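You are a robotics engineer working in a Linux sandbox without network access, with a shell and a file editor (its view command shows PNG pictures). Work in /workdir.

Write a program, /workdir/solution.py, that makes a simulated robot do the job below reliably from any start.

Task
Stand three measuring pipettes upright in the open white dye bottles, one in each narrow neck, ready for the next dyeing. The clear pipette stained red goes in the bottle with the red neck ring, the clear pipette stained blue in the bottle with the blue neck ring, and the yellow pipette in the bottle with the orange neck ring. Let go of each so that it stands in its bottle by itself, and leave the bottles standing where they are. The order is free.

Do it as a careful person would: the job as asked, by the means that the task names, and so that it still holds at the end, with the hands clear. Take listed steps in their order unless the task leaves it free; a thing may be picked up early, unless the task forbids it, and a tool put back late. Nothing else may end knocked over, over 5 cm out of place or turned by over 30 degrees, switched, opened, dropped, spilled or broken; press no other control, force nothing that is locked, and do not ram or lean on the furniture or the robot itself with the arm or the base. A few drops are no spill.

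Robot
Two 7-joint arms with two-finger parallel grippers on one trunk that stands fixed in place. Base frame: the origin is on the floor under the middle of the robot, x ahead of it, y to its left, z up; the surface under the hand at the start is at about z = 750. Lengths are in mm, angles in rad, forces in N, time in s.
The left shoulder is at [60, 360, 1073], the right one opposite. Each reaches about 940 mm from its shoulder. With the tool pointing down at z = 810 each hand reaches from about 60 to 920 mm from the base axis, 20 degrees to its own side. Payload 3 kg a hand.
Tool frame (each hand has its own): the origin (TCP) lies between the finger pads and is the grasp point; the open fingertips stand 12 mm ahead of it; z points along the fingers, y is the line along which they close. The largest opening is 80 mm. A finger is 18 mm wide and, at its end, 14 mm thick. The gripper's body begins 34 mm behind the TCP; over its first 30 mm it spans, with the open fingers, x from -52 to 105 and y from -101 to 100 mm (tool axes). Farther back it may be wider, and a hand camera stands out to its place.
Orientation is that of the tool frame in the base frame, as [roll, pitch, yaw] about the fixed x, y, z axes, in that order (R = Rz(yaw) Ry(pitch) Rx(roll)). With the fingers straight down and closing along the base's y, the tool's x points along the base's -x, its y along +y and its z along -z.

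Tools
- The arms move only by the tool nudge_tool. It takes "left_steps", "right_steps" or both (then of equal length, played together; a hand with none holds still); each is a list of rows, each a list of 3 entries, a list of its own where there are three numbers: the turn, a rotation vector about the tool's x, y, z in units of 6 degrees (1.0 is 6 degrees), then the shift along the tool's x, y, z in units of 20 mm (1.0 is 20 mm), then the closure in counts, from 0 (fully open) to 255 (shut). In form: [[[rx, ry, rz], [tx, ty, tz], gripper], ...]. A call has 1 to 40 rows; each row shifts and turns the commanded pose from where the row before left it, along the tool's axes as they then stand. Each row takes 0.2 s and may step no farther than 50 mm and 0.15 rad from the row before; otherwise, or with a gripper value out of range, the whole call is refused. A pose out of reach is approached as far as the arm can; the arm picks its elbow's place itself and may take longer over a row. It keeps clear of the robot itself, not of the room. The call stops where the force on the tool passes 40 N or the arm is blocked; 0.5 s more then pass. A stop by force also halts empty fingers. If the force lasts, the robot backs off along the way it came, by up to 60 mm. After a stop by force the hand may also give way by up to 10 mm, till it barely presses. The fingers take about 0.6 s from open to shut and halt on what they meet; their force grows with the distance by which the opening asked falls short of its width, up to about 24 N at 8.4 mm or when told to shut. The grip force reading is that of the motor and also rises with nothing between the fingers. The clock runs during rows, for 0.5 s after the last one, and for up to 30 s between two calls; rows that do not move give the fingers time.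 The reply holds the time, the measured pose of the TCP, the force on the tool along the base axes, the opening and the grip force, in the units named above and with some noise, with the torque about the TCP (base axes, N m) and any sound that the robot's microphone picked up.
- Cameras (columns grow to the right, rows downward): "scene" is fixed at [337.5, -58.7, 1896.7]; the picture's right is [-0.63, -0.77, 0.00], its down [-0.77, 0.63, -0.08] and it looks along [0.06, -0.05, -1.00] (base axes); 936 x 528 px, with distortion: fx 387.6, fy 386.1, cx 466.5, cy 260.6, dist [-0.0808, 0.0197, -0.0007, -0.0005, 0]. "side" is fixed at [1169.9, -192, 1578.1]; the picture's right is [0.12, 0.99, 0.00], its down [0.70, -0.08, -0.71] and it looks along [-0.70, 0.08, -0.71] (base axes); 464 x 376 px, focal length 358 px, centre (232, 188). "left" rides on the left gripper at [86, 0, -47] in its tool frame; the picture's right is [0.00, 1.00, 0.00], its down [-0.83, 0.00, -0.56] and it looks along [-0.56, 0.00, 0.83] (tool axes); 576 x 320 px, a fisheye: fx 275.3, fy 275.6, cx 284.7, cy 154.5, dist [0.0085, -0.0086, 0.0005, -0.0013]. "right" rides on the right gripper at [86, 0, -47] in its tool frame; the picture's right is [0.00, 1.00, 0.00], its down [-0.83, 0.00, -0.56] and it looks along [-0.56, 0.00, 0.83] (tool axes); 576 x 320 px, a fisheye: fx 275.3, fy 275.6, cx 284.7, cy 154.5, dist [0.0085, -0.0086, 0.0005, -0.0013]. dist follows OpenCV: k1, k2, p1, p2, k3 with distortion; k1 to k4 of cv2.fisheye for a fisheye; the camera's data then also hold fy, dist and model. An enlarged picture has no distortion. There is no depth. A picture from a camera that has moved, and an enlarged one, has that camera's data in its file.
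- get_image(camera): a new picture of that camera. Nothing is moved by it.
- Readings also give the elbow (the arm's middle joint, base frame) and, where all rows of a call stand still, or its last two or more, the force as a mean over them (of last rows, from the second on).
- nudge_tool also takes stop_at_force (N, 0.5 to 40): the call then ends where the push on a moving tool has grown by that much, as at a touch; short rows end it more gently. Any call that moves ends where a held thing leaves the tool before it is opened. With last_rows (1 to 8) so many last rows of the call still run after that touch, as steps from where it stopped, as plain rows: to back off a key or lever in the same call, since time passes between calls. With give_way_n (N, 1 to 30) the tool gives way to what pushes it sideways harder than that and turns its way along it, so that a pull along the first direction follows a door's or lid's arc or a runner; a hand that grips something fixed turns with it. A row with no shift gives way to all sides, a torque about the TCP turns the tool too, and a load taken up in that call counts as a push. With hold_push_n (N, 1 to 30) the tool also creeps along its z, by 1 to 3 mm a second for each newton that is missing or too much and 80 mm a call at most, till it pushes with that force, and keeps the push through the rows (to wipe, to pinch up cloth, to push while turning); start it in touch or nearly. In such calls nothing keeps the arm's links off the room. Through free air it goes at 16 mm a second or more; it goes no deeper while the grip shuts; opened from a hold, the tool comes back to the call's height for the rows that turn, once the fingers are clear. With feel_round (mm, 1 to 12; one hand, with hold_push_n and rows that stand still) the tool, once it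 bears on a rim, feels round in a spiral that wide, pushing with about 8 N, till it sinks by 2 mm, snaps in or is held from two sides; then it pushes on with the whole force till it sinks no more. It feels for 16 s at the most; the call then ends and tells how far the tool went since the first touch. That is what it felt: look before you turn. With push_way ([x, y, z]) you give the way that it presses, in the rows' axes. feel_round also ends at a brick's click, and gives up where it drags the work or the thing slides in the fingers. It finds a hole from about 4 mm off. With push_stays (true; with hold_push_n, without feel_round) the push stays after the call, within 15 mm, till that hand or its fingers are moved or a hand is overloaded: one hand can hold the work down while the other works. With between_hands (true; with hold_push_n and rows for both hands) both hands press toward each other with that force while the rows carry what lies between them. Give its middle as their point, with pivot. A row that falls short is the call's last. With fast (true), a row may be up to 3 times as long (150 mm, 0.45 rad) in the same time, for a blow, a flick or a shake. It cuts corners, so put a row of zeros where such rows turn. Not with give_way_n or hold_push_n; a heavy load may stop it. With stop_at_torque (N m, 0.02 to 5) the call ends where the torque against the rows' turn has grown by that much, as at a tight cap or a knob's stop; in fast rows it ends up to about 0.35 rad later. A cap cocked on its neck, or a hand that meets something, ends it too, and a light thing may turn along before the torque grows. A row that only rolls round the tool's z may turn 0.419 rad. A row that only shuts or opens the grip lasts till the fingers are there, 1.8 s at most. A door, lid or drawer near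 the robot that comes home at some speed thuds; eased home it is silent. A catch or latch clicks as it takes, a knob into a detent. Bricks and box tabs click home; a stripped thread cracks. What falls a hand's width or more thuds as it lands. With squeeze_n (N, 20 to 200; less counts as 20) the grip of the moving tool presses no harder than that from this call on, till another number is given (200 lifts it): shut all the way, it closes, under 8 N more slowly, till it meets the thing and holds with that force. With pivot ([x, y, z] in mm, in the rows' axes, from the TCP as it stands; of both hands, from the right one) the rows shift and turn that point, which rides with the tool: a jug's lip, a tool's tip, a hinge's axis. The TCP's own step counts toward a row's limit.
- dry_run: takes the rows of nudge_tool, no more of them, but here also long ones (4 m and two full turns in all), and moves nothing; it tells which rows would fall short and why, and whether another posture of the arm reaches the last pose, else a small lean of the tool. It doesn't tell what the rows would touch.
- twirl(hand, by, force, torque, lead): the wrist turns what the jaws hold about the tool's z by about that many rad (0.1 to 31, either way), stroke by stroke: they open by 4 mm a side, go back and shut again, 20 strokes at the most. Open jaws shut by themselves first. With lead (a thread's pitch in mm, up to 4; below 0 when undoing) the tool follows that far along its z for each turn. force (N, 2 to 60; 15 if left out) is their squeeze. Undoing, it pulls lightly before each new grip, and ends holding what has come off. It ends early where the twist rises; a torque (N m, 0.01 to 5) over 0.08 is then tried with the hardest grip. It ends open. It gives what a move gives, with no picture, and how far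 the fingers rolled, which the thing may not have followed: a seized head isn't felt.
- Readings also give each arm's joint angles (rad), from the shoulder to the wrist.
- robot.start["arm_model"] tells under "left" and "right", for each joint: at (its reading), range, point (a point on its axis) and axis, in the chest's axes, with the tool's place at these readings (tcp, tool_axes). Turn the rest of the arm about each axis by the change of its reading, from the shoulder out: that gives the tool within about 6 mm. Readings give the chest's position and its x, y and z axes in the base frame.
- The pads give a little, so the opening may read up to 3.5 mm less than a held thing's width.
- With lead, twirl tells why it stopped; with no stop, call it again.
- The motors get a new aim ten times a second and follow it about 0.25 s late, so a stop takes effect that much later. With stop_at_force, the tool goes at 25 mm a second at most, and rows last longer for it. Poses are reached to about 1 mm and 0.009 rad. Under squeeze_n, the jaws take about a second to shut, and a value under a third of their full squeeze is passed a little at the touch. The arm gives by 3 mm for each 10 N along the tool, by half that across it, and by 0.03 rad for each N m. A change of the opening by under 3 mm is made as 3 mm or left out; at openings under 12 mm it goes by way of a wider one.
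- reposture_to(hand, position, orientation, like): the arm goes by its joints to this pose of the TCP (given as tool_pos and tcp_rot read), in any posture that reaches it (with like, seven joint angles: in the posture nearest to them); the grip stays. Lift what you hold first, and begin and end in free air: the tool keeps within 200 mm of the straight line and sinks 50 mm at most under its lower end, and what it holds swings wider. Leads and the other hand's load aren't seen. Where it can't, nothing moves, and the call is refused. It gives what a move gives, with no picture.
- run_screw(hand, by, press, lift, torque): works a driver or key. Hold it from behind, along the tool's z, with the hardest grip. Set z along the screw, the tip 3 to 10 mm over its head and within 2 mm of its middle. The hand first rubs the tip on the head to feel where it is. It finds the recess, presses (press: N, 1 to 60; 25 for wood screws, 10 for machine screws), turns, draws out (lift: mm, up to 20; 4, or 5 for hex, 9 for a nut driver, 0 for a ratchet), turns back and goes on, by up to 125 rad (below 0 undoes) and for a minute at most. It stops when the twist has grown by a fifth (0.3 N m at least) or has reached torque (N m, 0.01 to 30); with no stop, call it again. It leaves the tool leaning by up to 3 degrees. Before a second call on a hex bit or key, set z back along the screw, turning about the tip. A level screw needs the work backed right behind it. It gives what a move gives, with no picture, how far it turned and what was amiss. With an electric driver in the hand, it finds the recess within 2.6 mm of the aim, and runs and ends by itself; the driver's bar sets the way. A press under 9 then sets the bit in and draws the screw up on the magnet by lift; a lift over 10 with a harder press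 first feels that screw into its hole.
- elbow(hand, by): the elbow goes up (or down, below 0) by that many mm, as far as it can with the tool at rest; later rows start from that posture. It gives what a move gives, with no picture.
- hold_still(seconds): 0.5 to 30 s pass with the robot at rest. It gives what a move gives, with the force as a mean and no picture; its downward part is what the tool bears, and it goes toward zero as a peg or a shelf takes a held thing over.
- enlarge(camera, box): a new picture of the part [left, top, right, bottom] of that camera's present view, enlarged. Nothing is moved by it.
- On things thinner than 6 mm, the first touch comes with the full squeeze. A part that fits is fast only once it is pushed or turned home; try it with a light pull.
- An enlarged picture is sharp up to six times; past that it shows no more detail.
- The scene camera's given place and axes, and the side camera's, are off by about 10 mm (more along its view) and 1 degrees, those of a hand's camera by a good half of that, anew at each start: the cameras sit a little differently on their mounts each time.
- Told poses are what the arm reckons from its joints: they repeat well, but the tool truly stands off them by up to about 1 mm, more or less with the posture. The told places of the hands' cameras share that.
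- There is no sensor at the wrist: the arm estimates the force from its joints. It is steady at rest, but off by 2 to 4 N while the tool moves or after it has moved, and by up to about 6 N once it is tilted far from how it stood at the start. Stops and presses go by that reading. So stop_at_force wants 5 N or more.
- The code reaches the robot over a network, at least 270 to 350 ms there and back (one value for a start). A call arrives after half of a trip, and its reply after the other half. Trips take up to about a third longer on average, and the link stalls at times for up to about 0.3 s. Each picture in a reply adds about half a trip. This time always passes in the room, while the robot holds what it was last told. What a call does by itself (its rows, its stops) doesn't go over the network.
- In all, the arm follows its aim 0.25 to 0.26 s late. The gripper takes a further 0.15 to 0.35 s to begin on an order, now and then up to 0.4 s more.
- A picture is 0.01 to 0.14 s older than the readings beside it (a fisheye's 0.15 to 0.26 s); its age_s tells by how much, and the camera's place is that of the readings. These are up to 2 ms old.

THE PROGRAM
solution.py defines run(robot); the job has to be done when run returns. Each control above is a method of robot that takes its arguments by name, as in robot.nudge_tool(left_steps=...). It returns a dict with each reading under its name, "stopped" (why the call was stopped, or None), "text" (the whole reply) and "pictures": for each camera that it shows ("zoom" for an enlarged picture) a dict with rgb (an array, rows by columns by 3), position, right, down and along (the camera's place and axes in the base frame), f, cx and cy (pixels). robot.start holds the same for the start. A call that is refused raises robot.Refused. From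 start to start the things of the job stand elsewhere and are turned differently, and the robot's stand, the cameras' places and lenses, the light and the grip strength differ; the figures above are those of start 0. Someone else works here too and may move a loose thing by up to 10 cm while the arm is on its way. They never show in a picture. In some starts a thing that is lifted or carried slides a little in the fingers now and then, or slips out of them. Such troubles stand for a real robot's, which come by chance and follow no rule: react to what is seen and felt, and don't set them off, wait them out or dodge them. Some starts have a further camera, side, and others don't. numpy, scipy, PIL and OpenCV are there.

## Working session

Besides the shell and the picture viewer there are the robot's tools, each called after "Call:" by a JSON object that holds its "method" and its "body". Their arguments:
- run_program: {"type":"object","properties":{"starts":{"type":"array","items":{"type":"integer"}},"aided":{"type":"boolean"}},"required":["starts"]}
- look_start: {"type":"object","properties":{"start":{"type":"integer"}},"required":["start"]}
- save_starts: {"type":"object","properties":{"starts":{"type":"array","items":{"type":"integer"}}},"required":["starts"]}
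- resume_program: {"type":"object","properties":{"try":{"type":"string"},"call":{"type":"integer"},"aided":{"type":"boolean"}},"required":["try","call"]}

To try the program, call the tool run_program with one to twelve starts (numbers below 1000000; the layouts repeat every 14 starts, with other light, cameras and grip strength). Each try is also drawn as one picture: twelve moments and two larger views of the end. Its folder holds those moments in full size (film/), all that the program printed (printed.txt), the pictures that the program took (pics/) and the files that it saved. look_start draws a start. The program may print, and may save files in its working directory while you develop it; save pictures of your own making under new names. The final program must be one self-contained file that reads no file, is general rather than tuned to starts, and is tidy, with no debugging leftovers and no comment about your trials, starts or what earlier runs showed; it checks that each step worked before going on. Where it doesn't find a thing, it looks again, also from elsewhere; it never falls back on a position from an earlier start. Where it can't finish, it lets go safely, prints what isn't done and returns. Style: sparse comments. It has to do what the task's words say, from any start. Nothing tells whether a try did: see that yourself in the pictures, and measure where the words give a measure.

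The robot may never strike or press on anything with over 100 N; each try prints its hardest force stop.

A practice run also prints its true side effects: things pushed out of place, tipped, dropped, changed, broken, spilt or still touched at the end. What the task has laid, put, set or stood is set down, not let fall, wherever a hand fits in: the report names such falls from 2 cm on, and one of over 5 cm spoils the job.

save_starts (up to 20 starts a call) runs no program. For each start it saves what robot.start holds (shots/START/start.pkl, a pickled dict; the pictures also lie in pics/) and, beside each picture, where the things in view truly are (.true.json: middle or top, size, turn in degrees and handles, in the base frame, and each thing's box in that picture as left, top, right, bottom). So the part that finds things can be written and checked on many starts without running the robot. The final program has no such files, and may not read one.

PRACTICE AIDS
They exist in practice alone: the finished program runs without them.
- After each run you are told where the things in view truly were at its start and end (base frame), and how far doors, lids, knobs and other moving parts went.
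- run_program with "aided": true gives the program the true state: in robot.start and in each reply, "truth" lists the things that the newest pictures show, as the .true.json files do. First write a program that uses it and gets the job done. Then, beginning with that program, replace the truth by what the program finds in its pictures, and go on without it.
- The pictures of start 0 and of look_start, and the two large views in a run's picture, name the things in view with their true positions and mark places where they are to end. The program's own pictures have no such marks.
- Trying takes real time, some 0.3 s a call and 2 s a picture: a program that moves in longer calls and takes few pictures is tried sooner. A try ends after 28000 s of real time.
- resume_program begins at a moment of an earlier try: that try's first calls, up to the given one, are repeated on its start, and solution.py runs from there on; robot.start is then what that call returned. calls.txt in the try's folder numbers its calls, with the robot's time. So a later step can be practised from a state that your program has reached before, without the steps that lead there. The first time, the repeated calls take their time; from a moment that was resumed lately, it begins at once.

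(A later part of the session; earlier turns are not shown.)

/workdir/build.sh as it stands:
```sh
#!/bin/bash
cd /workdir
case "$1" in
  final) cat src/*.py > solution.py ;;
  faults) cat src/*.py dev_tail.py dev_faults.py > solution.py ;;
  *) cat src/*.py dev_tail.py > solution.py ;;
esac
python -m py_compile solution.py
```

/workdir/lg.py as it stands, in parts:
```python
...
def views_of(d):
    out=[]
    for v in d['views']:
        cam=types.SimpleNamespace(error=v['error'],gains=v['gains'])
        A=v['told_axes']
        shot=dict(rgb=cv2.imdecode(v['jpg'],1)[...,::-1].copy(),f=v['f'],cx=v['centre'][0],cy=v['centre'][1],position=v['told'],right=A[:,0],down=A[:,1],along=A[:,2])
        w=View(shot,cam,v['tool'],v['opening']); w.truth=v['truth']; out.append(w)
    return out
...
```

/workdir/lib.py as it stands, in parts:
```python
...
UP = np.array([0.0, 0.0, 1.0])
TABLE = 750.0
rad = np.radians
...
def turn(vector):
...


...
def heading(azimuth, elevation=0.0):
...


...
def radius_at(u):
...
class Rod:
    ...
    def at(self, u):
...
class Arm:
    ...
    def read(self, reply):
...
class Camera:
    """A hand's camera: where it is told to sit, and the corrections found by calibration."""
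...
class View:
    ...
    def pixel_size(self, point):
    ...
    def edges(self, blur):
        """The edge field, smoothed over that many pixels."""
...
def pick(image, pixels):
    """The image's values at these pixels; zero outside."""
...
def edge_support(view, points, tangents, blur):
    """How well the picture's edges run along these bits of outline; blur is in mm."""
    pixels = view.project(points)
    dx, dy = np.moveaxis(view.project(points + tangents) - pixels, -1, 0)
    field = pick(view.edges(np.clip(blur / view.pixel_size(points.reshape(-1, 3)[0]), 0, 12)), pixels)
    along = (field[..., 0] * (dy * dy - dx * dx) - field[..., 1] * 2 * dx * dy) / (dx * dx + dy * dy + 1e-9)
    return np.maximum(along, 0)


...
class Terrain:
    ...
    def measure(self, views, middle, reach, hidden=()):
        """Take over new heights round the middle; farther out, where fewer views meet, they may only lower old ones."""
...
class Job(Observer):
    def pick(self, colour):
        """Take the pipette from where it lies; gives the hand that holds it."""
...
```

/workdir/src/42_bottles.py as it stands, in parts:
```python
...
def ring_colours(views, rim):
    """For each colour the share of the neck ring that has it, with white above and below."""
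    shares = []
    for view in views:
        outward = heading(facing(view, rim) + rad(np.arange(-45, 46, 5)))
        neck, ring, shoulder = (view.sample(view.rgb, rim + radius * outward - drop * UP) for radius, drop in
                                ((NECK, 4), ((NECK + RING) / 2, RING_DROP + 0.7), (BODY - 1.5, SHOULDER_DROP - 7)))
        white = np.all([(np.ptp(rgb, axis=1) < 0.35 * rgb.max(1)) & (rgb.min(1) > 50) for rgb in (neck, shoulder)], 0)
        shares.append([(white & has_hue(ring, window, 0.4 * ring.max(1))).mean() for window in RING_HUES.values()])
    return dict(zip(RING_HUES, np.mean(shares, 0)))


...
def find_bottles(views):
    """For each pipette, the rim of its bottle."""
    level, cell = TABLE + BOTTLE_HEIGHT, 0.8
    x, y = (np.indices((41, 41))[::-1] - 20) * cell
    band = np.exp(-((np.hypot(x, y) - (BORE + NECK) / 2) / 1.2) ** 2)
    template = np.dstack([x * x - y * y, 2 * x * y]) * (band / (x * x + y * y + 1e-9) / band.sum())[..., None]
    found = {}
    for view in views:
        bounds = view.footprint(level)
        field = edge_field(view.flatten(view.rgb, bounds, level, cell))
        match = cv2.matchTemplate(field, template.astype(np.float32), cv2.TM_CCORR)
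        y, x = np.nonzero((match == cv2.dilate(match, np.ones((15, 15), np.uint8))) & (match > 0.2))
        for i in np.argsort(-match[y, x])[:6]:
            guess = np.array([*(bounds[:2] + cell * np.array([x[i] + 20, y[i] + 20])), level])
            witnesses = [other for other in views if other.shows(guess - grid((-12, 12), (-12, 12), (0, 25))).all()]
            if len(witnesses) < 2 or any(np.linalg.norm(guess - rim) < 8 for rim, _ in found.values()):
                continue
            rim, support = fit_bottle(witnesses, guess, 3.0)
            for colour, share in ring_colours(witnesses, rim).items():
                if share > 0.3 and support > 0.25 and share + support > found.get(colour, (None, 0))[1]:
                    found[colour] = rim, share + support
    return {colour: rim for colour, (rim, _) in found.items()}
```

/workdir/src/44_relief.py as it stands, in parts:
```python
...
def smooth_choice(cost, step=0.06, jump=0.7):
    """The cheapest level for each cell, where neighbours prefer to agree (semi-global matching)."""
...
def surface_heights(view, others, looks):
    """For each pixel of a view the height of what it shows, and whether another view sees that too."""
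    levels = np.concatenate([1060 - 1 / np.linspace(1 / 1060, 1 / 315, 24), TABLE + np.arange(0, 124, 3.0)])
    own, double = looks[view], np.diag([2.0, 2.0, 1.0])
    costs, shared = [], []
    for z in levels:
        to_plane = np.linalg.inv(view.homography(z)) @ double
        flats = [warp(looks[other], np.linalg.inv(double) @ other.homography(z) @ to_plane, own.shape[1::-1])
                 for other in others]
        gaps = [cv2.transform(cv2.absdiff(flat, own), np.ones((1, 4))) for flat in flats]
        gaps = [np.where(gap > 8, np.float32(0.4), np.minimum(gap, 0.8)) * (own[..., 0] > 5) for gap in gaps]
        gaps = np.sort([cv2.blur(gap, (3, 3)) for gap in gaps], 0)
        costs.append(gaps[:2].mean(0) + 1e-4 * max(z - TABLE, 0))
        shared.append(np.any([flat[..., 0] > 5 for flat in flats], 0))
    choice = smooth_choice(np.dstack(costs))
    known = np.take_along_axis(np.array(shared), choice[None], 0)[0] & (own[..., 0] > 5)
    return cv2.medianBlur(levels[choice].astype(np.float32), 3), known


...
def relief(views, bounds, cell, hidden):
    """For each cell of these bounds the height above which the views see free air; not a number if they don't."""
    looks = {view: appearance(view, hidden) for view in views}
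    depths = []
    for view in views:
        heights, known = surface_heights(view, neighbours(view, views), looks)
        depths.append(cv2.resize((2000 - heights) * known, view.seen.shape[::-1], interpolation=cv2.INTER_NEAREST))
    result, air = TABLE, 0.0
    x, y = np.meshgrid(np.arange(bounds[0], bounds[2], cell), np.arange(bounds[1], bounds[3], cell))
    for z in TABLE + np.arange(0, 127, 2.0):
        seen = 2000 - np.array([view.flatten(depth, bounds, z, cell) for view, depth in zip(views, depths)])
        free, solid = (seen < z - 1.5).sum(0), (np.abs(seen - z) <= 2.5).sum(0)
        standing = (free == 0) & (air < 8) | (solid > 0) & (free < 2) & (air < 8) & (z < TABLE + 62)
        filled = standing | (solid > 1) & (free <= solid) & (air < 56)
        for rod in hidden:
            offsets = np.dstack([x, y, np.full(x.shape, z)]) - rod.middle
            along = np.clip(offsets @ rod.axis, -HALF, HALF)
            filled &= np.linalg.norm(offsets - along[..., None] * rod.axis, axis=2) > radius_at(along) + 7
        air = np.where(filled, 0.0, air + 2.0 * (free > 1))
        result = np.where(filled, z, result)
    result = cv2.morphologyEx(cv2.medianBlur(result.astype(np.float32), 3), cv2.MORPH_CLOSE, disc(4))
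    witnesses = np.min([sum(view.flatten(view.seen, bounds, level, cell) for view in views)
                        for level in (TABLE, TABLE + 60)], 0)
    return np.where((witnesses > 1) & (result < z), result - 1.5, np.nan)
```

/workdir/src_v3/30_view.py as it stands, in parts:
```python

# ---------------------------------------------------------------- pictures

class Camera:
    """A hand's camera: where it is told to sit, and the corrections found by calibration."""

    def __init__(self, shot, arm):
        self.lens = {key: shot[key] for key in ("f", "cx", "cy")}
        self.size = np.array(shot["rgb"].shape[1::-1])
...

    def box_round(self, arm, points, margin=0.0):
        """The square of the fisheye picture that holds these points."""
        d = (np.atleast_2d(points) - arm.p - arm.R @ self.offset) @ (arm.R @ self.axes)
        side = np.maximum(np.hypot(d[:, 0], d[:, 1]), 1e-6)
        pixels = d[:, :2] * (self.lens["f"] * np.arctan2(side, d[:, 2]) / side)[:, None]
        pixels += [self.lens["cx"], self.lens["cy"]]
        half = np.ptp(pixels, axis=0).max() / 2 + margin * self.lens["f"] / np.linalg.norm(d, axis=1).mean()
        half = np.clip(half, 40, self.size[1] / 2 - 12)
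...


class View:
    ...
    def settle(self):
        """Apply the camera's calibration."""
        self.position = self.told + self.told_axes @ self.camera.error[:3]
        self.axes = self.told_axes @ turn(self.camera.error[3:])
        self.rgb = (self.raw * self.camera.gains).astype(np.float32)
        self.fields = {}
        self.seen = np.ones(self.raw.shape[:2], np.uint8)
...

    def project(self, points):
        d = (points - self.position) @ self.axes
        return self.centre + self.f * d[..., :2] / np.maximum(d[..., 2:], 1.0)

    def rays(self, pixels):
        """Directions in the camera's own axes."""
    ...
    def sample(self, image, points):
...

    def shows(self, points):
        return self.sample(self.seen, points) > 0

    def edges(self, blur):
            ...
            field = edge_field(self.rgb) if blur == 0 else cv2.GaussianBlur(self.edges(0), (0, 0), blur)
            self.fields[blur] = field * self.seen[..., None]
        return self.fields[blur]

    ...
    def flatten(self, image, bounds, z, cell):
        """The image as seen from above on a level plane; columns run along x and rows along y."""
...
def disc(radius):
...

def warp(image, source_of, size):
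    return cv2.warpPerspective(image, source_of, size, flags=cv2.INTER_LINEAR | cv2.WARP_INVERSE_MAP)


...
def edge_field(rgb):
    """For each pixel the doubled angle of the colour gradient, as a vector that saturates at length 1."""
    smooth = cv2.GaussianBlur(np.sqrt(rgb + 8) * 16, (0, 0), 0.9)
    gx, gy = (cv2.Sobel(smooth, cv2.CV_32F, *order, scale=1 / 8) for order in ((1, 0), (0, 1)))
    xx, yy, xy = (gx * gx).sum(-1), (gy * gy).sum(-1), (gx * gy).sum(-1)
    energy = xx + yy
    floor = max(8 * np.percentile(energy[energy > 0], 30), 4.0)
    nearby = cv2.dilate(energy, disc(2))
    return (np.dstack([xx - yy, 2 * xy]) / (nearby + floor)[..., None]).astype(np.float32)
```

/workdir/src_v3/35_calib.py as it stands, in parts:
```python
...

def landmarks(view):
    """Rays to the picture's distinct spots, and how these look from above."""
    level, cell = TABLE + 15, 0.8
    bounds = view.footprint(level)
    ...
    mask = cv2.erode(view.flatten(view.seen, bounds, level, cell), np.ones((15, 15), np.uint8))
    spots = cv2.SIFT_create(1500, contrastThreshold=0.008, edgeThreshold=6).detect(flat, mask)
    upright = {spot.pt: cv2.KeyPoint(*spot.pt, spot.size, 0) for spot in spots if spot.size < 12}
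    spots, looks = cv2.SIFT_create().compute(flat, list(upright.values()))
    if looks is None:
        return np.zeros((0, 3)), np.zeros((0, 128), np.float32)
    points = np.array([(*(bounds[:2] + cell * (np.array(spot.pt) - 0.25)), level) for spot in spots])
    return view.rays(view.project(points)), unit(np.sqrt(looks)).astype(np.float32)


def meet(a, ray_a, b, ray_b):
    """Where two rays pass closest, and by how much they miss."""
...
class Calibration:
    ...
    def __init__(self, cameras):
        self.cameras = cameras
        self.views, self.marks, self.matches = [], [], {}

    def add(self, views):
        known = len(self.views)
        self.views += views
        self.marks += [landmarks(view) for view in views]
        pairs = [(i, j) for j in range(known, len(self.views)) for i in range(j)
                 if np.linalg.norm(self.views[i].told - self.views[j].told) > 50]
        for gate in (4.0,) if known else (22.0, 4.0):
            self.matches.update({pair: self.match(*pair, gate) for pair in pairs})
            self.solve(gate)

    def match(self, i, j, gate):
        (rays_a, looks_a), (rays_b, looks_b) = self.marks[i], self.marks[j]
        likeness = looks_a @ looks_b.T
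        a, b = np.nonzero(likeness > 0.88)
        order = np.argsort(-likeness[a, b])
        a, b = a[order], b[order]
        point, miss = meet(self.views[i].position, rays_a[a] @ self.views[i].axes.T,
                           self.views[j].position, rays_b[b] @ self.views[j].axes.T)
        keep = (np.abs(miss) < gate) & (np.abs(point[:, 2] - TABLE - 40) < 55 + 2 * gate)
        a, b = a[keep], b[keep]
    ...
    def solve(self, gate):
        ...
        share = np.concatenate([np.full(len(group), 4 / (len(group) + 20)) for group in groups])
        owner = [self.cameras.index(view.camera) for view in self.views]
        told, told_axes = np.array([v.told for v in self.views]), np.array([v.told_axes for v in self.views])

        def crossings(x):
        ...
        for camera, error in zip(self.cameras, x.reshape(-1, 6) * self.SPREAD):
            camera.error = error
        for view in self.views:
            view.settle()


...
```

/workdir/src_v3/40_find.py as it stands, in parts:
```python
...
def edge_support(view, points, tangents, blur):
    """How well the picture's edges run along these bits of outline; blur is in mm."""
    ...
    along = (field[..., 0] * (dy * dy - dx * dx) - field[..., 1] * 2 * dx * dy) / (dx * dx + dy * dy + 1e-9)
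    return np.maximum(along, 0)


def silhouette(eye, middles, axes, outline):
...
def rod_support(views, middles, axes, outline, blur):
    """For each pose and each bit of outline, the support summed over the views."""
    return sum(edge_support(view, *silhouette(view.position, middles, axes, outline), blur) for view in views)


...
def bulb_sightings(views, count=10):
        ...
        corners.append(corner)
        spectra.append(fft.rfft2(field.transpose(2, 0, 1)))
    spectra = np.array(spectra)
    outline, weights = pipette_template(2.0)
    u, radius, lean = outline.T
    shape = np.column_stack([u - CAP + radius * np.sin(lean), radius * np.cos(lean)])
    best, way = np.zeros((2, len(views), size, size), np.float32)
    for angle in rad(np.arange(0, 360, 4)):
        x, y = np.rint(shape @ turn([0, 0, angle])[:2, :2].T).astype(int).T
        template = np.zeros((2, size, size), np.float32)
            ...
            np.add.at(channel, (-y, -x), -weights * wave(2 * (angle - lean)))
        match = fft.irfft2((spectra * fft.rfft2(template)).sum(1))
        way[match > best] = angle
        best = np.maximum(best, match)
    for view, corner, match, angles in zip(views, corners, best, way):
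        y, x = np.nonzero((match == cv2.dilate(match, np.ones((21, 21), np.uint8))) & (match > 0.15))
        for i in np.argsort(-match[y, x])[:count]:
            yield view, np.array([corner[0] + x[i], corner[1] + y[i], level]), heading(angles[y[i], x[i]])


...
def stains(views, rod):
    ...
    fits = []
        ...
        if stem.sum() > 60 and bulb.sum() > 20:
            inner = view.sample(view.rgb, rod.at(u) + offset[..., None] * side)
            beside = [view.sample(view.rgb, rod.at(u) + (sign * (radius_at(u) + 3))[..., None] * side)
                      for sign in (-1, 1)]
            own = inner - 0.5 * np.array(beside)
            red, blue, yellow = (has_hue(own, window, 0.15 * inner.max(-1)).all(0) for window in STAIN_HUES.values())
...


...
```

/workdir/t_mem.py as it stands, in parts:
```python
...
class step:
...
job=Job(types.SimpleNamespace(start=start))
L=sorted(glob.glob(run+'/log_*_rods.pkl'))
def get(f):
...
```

```bash
cd /workdir; cp -r src src_v4; python - <<'E'
def sub(f,a,b):
    s=open(f).read(); assert s.count(a)==1,(f,a,s.count(a)); open(f,'w').write(s.replace(a,b))
V='src/30_view.py'
sub(V,'''# ---------------------------------------------------------------- pictures

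''','''# ---------------------------------------------------------------- pictures

# Edge fields are kept as 16-bit numbers, with this for full strength.
FULL_EDGE = 30000


''')
sub(V,'''    def box_round(self, arm, points, margin=0.0):
''','''    def corrected(self, position, axes):
        return position + axes @ self.error[:3], axes @ turn(self.error[3:])

    def box_round(self, arm, points, margin=0.0):
''')
sub(V,'''        self.position = self.told + self.told_axes @ self.camera.error[:3]
        self.axes = self.told_axes @ turn(self.camera.error[3:])
        self.rgb = (self.raw * self.camera.gains).astype(np.float32)
''','''        self.position, self.axes = self.camera.corrected(self.told, self.told_axes)
''')
sub(V,'''    def project(self, points):
''','''    @property
    def rgb(self):
        return self.raw * self.camera.gains.astype(np.float32)

    def project(self, points):
''')
sub(V,'''    def shows(self, points):
''','''    def colours(self, points):
        return self.sample(self.raw, points) * self.camera.gains

    def shows(self, points):
''')
sub(V,'''            self.fields[blur] = field * self.seen[..., None]
''','''            self.fields[blur] = field * self.seen[..., None]
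''')
sub(V,'''    """For each pixel the doubled angle of the colour gradient, as a vector that saturates at length 1."""
    smooth = cv2.GaussianBlur(np.sqrt(rgb + 8) * 16, (0, 0), 0.9)
    gx, gy = (cv2.Sobel(smooth, cv2.CV_32F, *order, scale=1 / 8) for order in ((1, 0), (0, 1)))
    xx, yy, xy = (gx * gx).sum(-1), (gy * gy).sum(-1), (gx * gy).sum(-1)
    energy = xx + yy
    floor = max(8 * np.percentile(energy[energy > 0], 30), 4.0)
    nearby = cv2.dilate(energy, disc(2))
    return (np.dstack([xx - yy, 2 * xy]) / (nearby + floor)[..., None]).astype(np.float32)
''','''    """For each pixel the doubled angle of the colour gradient, as a vector that saturates at FULL_EDGE."""
    field, energy = np.zeros(rgb.shape[:2] + (2,), np.float32), np.zeros(rgb.shape[:2], np.float32)
    for channel in np.moveaxis(rgb, 2, 0):
        smooth = cv2.GaussianBlur(np.sqrt(channel + 8) * 16, (0, 0), 0.9)
        gx, gy = (cv2.Sobel(smooth, cv2.CV_32F, *order, scale=1 / 8) for order in ((1, 0), (0, 1)))
        field[..., 0] += gx * gx - gy * gy
        field[..., 1] += 2 * gx * gy
        energy += gx * gx + gy * gy
    floor = max(8 * np.percentile(energy[energy > 0], 30), 4.0)
    field *= FULL_EDGE / (cv2.dilate(energy, disc(2)) + floor)[..., None]
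    return field.astype(np.int16)
''')
C='src/35_calib.py'
sub(C,'''def landmarks(view):
    """Rays to the picture's distinct spots, and how these look from above."""
''','''Landmarks = collections.namedtuple("Landmarks", "camera told told_axes rays looks")


def distinct_spots(image, mask, count=1000, tile=300, overlap=20):
    """The strongest small blobs, searched tile by tile to save memory."""
    sift, found = cv2.SIFT_create(contrastThreshold=0.008, edgeThreshold=6), {}
    for y, x in itertools.product(*(range(0, size, tile) for size in image.shape)):
        window = np.s_[y:y + tile + 2 * overlap, x:x + tile + 2 * overlap]
        for spot in sift.detect(image[window], mask[window]) if mask[window].any() else ():
            if spot.size < 12 and overlap <= min(spot.pt) and max(spot.pt) < tile + overlap:
                found[spot.pt[0] + x, spot.pt[1] + y] = spot
    strongest = sorted(found, key=lambda place: -found[place].response)[:count]
    return [cv2.KeyPoint(*place, found[place].size, 0) for place in strongest]


def landmarks(view):
    """Rays to the picture's distinct spots, and how these look from above."""
''')
sub(C,'''    spots = cv2.SIFT_create(1500, contrastThreshold=0.008, edgeThreshold=6).detect(flat, mask)
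    upright = {spot.pt: cv2.KeyPoint(*spot.pt, spot.size, 0) for spot in spots if spot.size < 12}
    spots, looks = cv2.SIFT_create().compute(flat, list(upright.values()))
    if looks is None:
        return np.zeros((0, 3)), np.zeros((0, 128), np.float32)
''','''    spots = distinct_spots(flat, mask)
    if not spots:
        return np.zeros((0, 3)), np.zeros((0, 128), np.float32)
    spots, looks = cv2.SIFT_create().compute(flat, spots)
''')
sub(C,'''        self.views, self.marks, self.matches = [], [], {}

    def add(self, views):
        known = len(self.views)
        self.views += views
        self.marks += [landmarks(view) for view in views]
        pairs = [(i, j) for j in range(known, len(self.views)) for i in range(j)
                 if np.linalg.norm(self.views[i].told - self.views[j].told) > 50]
        for gate in (4.0,) if known else (22.0, 4.0):
            self.matches.update({pair: self.match(*pair, gate) for pair in pairs})
            self.solve(gate)

    def match(self, i, j, gate):
        (rays_a, looks_a), (rays_b, looks_b) = self.marks[i], self.marks[j]
        likeness = looks_a @ looks_b.T
        a, b = np.nonzero(likeness > 0.88)
        order = np.argsort(-likeness[a, b])
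        a, b = a[order], b[order]
        point, miss = meet(self.views[i].position, rays_a[a] @ self.views[i].axes.T,
                           self.views[j].position, rays_b[b] @ self.views[j].axes.T)
''','''        self.marks, self.matches = [], {}

    def add(self, views):
        known = len(self.marks)
        self.marks += [Landmarks(view.camera, view.told, view.told_axes, *landmarks(view)) for view in views]
        pairs = [(i, j) for j in range(known, len(self.marks)) for i in range(j)
                 if np.linalg.norm(self.marks[i].told - self.marks[j].told) > 50]
        for gate in (4.0,) if all(view.camera.error.any() for view in views) else (22.0, 4.0):
            self.matches.update({pair: self.match(*pair, gate) for pair in pairs})
            self.solve(gate)
        for view in views:
            view.settle()

    def sight_lines(self, index, spots):
        marks = self.marks[index]
        position, axes = marks.camera.corrected(marks.told, marks.told_axes)
        return position, marks.rays[spots] @ axes.T

    def match(self, i, j, gate):
        rays_a, rays_b = self.marks[i].rays, self.marks[j].rays
        likeness = self.marks[i].looks @ self.marks[j].looks.T
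        a, b = np.nonzero(likeness > 0.88)
        order = np.argsort(-likeness[a, b])
        a, b = a[order], b[order]
        point, miss = meet(*self.sight_lines(i, a), *self.sight_lines(j, b))
''')
sub(C,'''        owner = [self.cameras.index(view.camera) for view in self.views]
        told, told_axes = np.array([v.told for v in self.views]), np.array([v.told_axes for v in self.views])
''','''        owner = [self.cameras.index(marks.camera) for marks in self.marks]
        told, told_axes = np.array([m.told for m in self.marks]), np.array([m.told_axes for m in self.marks])
''')
sub(C,'''            camera.error = error
        for view in self.views:
            view.settle()
''','''            camera.error = error
''')
F='src/40_find.py'
sub(F,'''    return np.maximum(along, 0)
''','''    return np.maximum(along, 0) / FULL_EDGE
''')
sub(F,'''    return sum(edge_support(view, *silhouette(view.position, middles, axes, outline), blur) for view in views)
''','''    batches = [(middles[i:i + 500], axes[i:i + 500]) for i in range(0, len(middles), 500)]
    return np.vstack([sum(edge_support(view, *silhouette(view.position, *batch, outline), blur) for view in views)
                      for batch in batches])
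''')
sub(F,'''        spectra.append(fft.rfft2(field.transpose(2, 0, 1)))
    spectra = np.array(spectra)
''','''        spectra.append(fft.rfft2(field.transpose(2, 0, 1) / np.float32(FULL_EDGE)))
''')
sub(F,'''    best, way = np.zeros((2, len(views), size, size), np.float32)
    for angle in rad(np.arange(0, 360, 4)):
''','''    angles = rad(np.arange(0, 360, 4))
    bests, ways = (np.zeros((len(views), size, size), kind) for kind in (np.float32, np.uint8))
    for index, angle in enumerate(angles):
''')
sub(F,'''        match = fft.irfft2((spectra * fft.rfft2(template)).sum(1))
        way[match > best] = angle
        best = np.maximum(best, match)
    for view, corner, match, angles in zip(views, corners, best, way):
        y, x = np.nonzero((match == cv2.dilate(match, np.ones((21, 21), np.uint8))) & (match > 0.15))
        for i in np.argsort(-match[y, x])[:count]:
            yield view, np.array([corner[0] + x[i], corner[1] + y[i], level]), heading(angles[y[i], x[i]])
''','''        template = fft.rfft2(template)
        for spectrum, best, way in zip(spectra, bests, ways):
            match = fft.irfft2((spectrum * template).sum(0))
            way[match > best] = index
            np.maximum(best, match, out=best)
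    return [(view, np.array([corner[0] + x, corner[1] + y, level]), heading(angles[way[y, x]]))
            for view, corner, best, way in zip(views, corners, bests, ways) for x, y in peaks(best, 21, 0.15, count)]
''')
sub(V,'''def warp(image, source_of, size):
''','''def peaks(image, window, least, count):
    """Column and row of the highest local maxima."""
    y, x = np.nonzero((image == cv2.dilate(image, np.ones((window, window), np.uint8))) & (image > least))
    return np.column_stack([x, y])[np.argsort(-image[y, x])[:count]]


def warp(image, source_of, size):
''')
sub(F,'''            inner = view.sample(view.rgb, rod.at(u) + offset[..., None] * side)
            beside = [view.sample(view.rgb, rod.at(u) + (sign * (radius_at(u) + 3))[..., None] * side)
                      for sign in (-1, 1)]
''','''            inner = view.colours(rod.at(u) + offset[..., None] * side)
            beside = [view.colours(rod.at(u) + (sign * (radius_at(u) + 3))[..., None] * side) for sign in (-1, 1)]
''')
B='src/42_bottles.py'
sub(B,'view.sample(view.rgb, rim + radius * outward - drop * UP)','view.colours(rim + radius * outward - drop * UP)')
sub(B,'''        field = edge_field(view.flatten(view.rgb, bounds, level, cell))
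        match = cv2.matchTemplate(field, template.astype(np.float32), cv2.TM_CCORR)
        y, x = np.nonzero((match == cv2.dilate(match, np.ones((15, 15), np.uint8))) & (match > 0.2))
        for i in np.argsort(-match[y, x])[:6]:
            guess = np.array([*(bounds[:2] + cell * np.array([x[i] + 20, y[i] + 20])), level])
''','''        field = edge_field(view.flatten(view.rgb, bounds, level, cell)) / np.float32(FULL_EDGE)
        for peak in peaks(cv2.matchTemplate(field, template.astype(np.float32), cv2.TM_CCORR), 15, 0.2, 6):
            guess = np.append(bounds[:2] + cell * (peak + 20), level)
''')
R='src/44_relief.py'
sub(R,'''    costs, shared = [], []
    for z in levels:
''','''    costs, shared = (np.zeros(own.shape[:2] + levels.shape, kind) for kind in (np.float32, bool))
    for i, z in enumerate(levels):
''')
sub(R,'''        costs.append(gaps[:2].mean(0) + 1e-4 * max(z - TABLE, 0))
        shared.append(np.any([flat[..., 0] > 5 for flat in flats], 0))
    choice = smooth_choice(np.dstack(costs))
    known = np.take_along_axis(np.array(shared), choice[None], 0)[0] & (own[..., 0] > 5)
''','''        costs[..., i] = gaps[:2].mean(0) + 1e-4 * max(z - TABLE, 0)
        shared[..., i] = np.any([flat[..., 0] > 5 for flat in flats], 0)
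    choice = smooth_choice(costs)
    known = np.take_along_axis(shared, choice[..., None], 2)[..., 0] & (own[..., 0] > 5)
''')
E
export OMP_NUM_THREADS=1 OPENBLAS_NUM_THREADS=1; python t_mem.py runs/020_start104 > v/mem1.txt & python t_cal3.py runs/020_start10[0-7] | tee v/cal1.txt; wait; cat v/mem1.txt
```

```text
100 3.1s 740 1000 1000 2018 [-0.2  0.3  7.  -0.1  3.2  2.4] [ 3.5 -0.4 -9.4  1.2  3.3  8.6]
100 1.2s 427 605 965 4902 [-0.   0.8  7.4  0.8  3.3  1.3] [ 3.6 -0.1 -9.5  2.   3.1  8.5]
100 2.1s 1000 1000 1000 9775 [-0.3  0.4  7.5 -0.1  3.9  1.8] [ 4.   0.3 -9.8  2.9  2.8  7.8]
101 3.1s 1000 1000 1000 1999 [-6.4  5.  -5.9 11.8 -6.1  2. ] [ 7.5 -0.5 -3.  -4.7 17.6  0. ]
101 1.4s 1000 1000 1000 3952 [-6.2  5.1 -6.1 12.  -6.4  1.9] [ 7.2 -0.7 -3.2 -5.3 18.2  0.9]
101 1.6s 1000 1000 1000 8065 [-6.2  5.2 -6.2 12.3 -6.2  1.9] [ 7.  -0.9 -3.3 -5.8 18.6  1.2]
102 3.0s 975 1000 1000 2314 [ 7.5  0.   0.8  4.3 13.8 12.2] [ 2.8 -1.2 -3.9  0.4  8.6  2.7]
102 1.5s 1000 1000 1000 5859 [ 7.7 -0.2  1.   3.9 13.1 12.1] [ 2.3 -1.9 -3.8 -0.9  9.9  2.5]
102 2.2s 1000 1000 1000 11559 [ 7.5 -0.3  1.2  3.9 13.6 12.1] [ 2.1 -2.1 -4.  -1.3 10.1  3.1]
103 3.3s 782 1000 1000 2253 [-2.   5.4  5.4 -4.5  1.8  0.7] [ -4.5  -2.9 -10.5   0.    0.1   4.8]
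103 1.2s 207 408 708 3987 [-1.9  5.6  5.1 -4.7  1.8  0.8] [ -4.5  -2.5 -10.6   0.1   0.1   5.8]
103 2.7s 1000 1000 1000 8941 [-0.5  4.   5.6 -7.4 -1.7 -0.5] [ -4.5  -2.7 -10.3  -0.1   0.1   6.1]
104 3.3s 997 1000 1000 2316 [ 1.2  3.7 -6.7 -9.5  6.   0.8] [-2.9  4.   4.5  3.5  3.5  5.5]
104 1.4s 311 344 757 3914 [  0.9   3.6  -7.2 -10.2   6.2   1.7] [-3.3  4.1  3.8  2.8  4.6  5.8]
104 2.7s 1000 1000 1000 8962 [  0.7   3.5  -7.1 -10.    6.4   1.5] [-3.1  4.1  4.1  3.2  4.1  5.4]
105 4.0s 523 1000 1000 2594 [ 2.3 -1.7  2.1  1.4  2.6 -8.8] [-0.6  2.6  0.7  0.2 -2.  -2.4]
105 1.5s 405 459 596 5386 [ 2.7 -1.5  2.1  1.5  1.7 -8.8] [-1.6  3.7 -0.   1.9 -0.7 -2.2]
105 2.8s 952 1000 1000 11338 [ 3.2 -1.   1.8  2.2  0.4 -8.7] [-1.3  3.5 -0.2  1.3 -1.2 -2.5]
106 3.7s 1000 1000 1000 2109 [ 0.6  5.5 -2.7 -0.5 -4.1 -4.7] [  0.9   7.  -14.3  -6.1   5.9   1.4]
106 1.7s 1000 1000 1000 5575 [ 0.7  5.4 -3.  -0.6 -4.4 -4.7] [  1.4   7.  -14.6  -6.1   5.1   1. ]
106 2.2s 1000 1000 1000 10982 [ 0.9  5.3 -2.1 -0.  -4.6 -4.5] [  1.6   6.5 -13.9  -6.1   4.6   0.5]
107 3.4s 774 1000 1000 2302 [-4.1 -0.1  3.   4.4 -3.7  7.8] [ -4.2  -2.3  -6.6   6.6   9.  -10.5]
107 1.2s 188 365 665 3716 [-4.   0.2  2.9  4.9 -4.   8. ] [ -4.5  -2.8  -6.4   5.4   9.4 -11.4]
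107 2.3s 1000 1000 1000 8930 [-3.4  0.9  2.3  5.9 -5.3  8.3] [ -5.   -2.6  -7.    5.2  10.4 -10.9]
views              0.1s rss  100 ->  115 peak  115
(576, 576, 3)
calib              3.1s rss  115 ->  151 peak  174
{'left': [1.189, 3.6805, -6.6745, -0.0095, 0.006, 0.0008], 'right': [-2.9482, 4.0494, 4.5293, 0.0035, 0.0035, 0.0055]}
bottles            2.8s rss  151 ->  181 peak  230
rods              12.6s rss  181 ->  196 peak  251
stained            0.0s rss  196 ->  196 peak  196
{'yellow': [([364.6, 161.2, 754.7], 0.65)], 'red': [([756.5, 49.9, 800.7], 0.613)], 'blue': [([867.9, -134.9, 805.0], 0.696)]} {'red': array([439.7 , 149.75, 865.15]), 'yellow': array([419.54, 270.04, 865.  ]), 'blue': array([390.43,  -0.68, 865.96])}
terrain           13.3s rss  196 ->  231 peak  342
terr 760.72046 0.687876923076923
views              0.1s rss  231 ->  231 peak  231
calib              1.3s rss  231 ->  236 peak  236
bottles            2.3s rss  236 ->  236 peak  236
rods              14.6s rss  236 ->  236 peak  236
yellow [363.74 160.76 756.22] [-0.36  0.93  0.04] 0.6976154156093556
terrain            6.2s rss  236 ->  219 peak  265
terr 760.78906 0.6822615384615385
plan               2.6s rss  219 ->  219 peak  219
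left (np.float64(56.0), np.float64(1.5707963267948966), np.float64(-1.0)) 3.0360437118474883
views              0.1s rss  219 ->  219 peak  219
calib              2.5s rss  219 ->  222 peak  222
bottles            2.2s rss  222 ->  250 peak  250
rods              10.0s rss  250 ->  250 peak  250
red [756.98  49.84 801.49] [-0.82  0.41  0.4 ] 0.7602486408248794
terrain            6.4s rss  250 ->  221 peak  262
terr 760.8007 0.6822615384615385
plan               4.4s rss  221 ->  221 peak  221
right (np.float64(-18.0), np.float64(1.1868238913561442), np.float64(1.0)) 1.7757880243487751
views              0.1s rss  221 ->  221 peak  221
calib              2.0s rss  221 ->  221 peak  221
bottles            3.0s rss  221 ->  236 peak  236
rods              12.0s rss  236 ->  241 peak  241
blue [ 871.41 -135.56  799.91] [-0.06  1.   -0.  ] 0.679744449258043
terrain            6.3s rss  241 ->  222 peak  268
terr 760.58075 0.6796581196581196
plan               5.8s rss  222 ->  222 peak  222
right (np.float64(-28.0), np.float64(1.1868238913561442), np.float64(1.0)) 0.4016592321954621Traceback (most recent call last):
  File "/workdir/t_mem.py", line 45, in <module>
    d,V=getlog(f); arm=types.SimpleNamespace(p=d['p'],R=d['R'],load=Rod(*d['prior']))
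        ~~~~~~^^^
  File "/workdir/lg.py", line 12, in getlog
    d=pickle.load(open(f,'rb')); return d,views_of(d)
                                          ~~~~~~~~^^^
  File "/workdir/lg.py", line 9, in views_of
    w=View(shot,cam,v['tool'],v['opening']); w.truth=v['truth']; out.append(w)
  File "/workdir/lib.py", line 327, in __init__
    self.settle()
    ~~~~~~~~~~~^^
  File "/workdir/lib.py", line 331, in settle
    self.position, self.axes = self.camera.corrected(self.told, self.told_axes)
                               ^^^^^^^^^^^^^^^^^^^^^
AttributeError: 'types.SimpleNamespace' object has no attribute 'corrected'
```

```bash
cd /workdir; python - <<'E'
def sub(f,a,b):
    s=open(f).read(); assert s.count(a)==1,(f,a,s.count(a)); open(f,'w').write(s.replace(a,b))
F='src/40_find.py'
sub(F,'''    field = pick(view.edges(np.clip(blur / view.pixel_size(points.reshape(-1, 3)[0]), 0, 12)), pixels)
''','''    field = pick(view.edges(np.clip(blur / view.pixel_size(points.reshape(-1, 3)[0]), 0, 12)), pixels) / FULL_EDGE
''')
sub(F,'''    return np.maximum(along, 0) / FULL_EDGE
''','''    return np.maximum(along, 0)
''')
sub('lg.py',"cam=types.SimpleNamespace(error=v['error'],gains=v['gains'])","cam=Camera.__new__(Camera); cam.error=v['error']; cam.gains=v['gains']")
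E
export OMP_NUM_THREADS=1 OPENBLAS_NUM_THREADS=1; cat > t_mem2.py <<'E'
exec(open('t_mem.py').read().split("with step('views'): _,views")[0])
import lib
_,views=get(L[0]); job.calibration.add(views)
for n in ('appearance','surface_heights','smooth_choice','neighbours'):
    def w(n=n,f=getattr(lib,n)):
        def g(*a,**k):
            r=f(*a,**k); print(n,round(rss()),round(hwm())); return r
        return g
    setattr(lib,n,w())
with step('terrain'): job.terrain.measure(views,np.array([640.,0]),600)
E
python t_mem2.py runs/020_start104 | awk 'NR%3==0' | head -20 & python t_mem.py runs/020_start104 > v/mem1.txt; wait; cat v/mem1.txt
```

```text
appearance 151 151
appearance 155 155
appearance 159 159
smooth_choice 182 202
smooth_choice 204 204
smooth_choice 204 204
smooth_choice 206 206
smooth_choice 207 207
smooth_choice 208 208
smooth_choice 209 209
smooth_choice 211 211
smooth_choice 212 212
smooth_choice 213 213
views              0.1s rss  100 ->  115 peak  115
(576, 576, 3)
calib              3.5s rss  115 ->  147 peak  170
{'left': [1.189, 3.6805, -6.6745, -0.0095, 0.006, 0.0008], 'right': [-2.9482, 4.0494, 4.5293, 0.0035, 0.0035, 0.0055]}
bottles            2.7s rss  147 ->  182 peak  231
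rods              13.2s rss  182 ->  194 peak  252
stained            0.1s rss  194 ->  194 peak  194
{'yellow': [([363.8, 160.1, 754.6], 1.007)], 'red': [([756.4, 50.2, 801.6], 0.971)], 'blue': [([870.7, -134.8, 800.7], 0.844), ([907.2, -136.2, 762.8], 0.369)]} {'red': array([439.97, 149.4 , 866.64]), 'yellow': array([419.97, 269.8 , 866.39]), 'blue': array([390.27,  -0.71, 866.13])}
terrain           13.0s rss  194 ->  230 peak  341
terr 760.72046 0.687876923076923
views              0.0s rss  230 ->  230 peak  230
calib              1.3s rss  230 ->  236 peak  236
bottles            2.1s rss  236 ->  236 peak  236
rods              13.1s rss  236 ->  236 peak  236
yellow [364.25 160.82 755.  ] [-0.36  0.93  0.03] 1.0652998238895306
terrain            5.6s rss  236 ->  218 peak  264
terr 760.5689 0.6822615384615385
plan               1.1s rss  218 ->  219 peak  219
left (np.float64(56.0), np.float64(1.5707963267948966), np.float64(-1.0)) 3.031641775457647
views              0.0s rss  219 ->  219 peak  219
calib              2.1s rss  219 ->  219 peak  219
bottles            1.9s rss  219 ->  247 peak  247
rods               8.8s rss  247 ->  247 peak  247
red [756.48  50.11 801.71] [-0.82  0.41  0.4 ] 0.9410106027698881
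terrain            5.6s rss  247 ->  215 peak  262
terr 760.5827 0.6822615384615385
plan               7.0s rss  215 ->  215 peak  215
right (np.float64(-18.0), np.float64(1.1868238913561442), np.float64(1.0)) 2.2646254261655665
views              0.0s rss  215 ->  215 peak  215
calib              1.8s rss  215 ->  215 peak  215
bottles            2.6s rss  215 ->  232 peak  232
rods              10.5s rss  232 ->  234 peak  234
blue [ 871.41 -135.09  799.96] [-0.06  1.   -0.  ] 0.8789676786672569
terrain            5.4s rss  234 ->  216 peak  260
terr 760.3643 0.6796581196581196
plan               4.9s rss  216 ->  216 peak  216
right (np.float64(-28.0), np.float64(1.1868238913561442), np.float64(1.0)) 0.38822149108024706
load               0.2s rss  216 ->  217 peak  217
[63.72  2.08 25.64] [-0.97  0.03 -0.24] 0.5810168396954886
load               0.3s rss  217 ->  217 peak  217
[-10.3   -0.11   7.9 ] [-0.92 -0.01 -0.4 ] 0.4051780029091624
standing           0.1s rss  217 ->  217 peak  217
[417.42 268.66 827.76] [-0.05 -0.    1.  ] 0.6265199583025829
standing           0.1s rss  217 ->  217 peak  217
[442.9  152.39 827.97] [ 0.01 -0.07  1.  ] 0.49650323208569214
```

```bash
cd /workdir; python - <<'E'
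def sub(f,a,b):
    s=open(f).read(); assert s.count(a)==1,(f,a,s.count(a)); open(f,'w').write(s.replace(a,b))
sub('src/44_relief.py','''        seen = 2000 - np.array([view.flatten(depth, bounds, z, cell) for view, depth in zip(views, depths)])
        free, solid = (seen < z - 1.5).sum(0), (np.abs(seen - z) <= 2.5).sum(0)
''','''        free, solid = np.zeros((2, *x.shape), np.uint8)
        for view, depth in zip(views, depths):
            below = view.flatten(depth, bounds, z, cell) - float(2000 - z)
            free += below > 1.5
            solid += np.abs(below) <= 2.5
''')
E
export OMP_NUM_THREADS=1 OPENBLAS_NUM_THREADS=1; python t_mem.py runs/020_start104 | grep -A1 terrain; ./build.sh; ls runs/025_start315/pics | tail -8
```

```text
terrain           10.4s rss  195 ->  192 peak  268
terr 760.72046 0.687876923076923
--
terrain            5.8s rss  229 ->  223 peak  267
terr 760.5689 0.6822615384615385
--
terrain            5.8s rss  230 ->  214 peak  258
terr 760.5827 0.6822615384615385
--
terrain            5.1s rss  241 ->  226 peak  267
terr 760.3643 0.6796581196581196
201_zoom.json
201_zoom.png
203_zoom.json
203_zoom.png
209_zoom.json
209_zoom.png
211_zoom.json
211_zoom.png
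```

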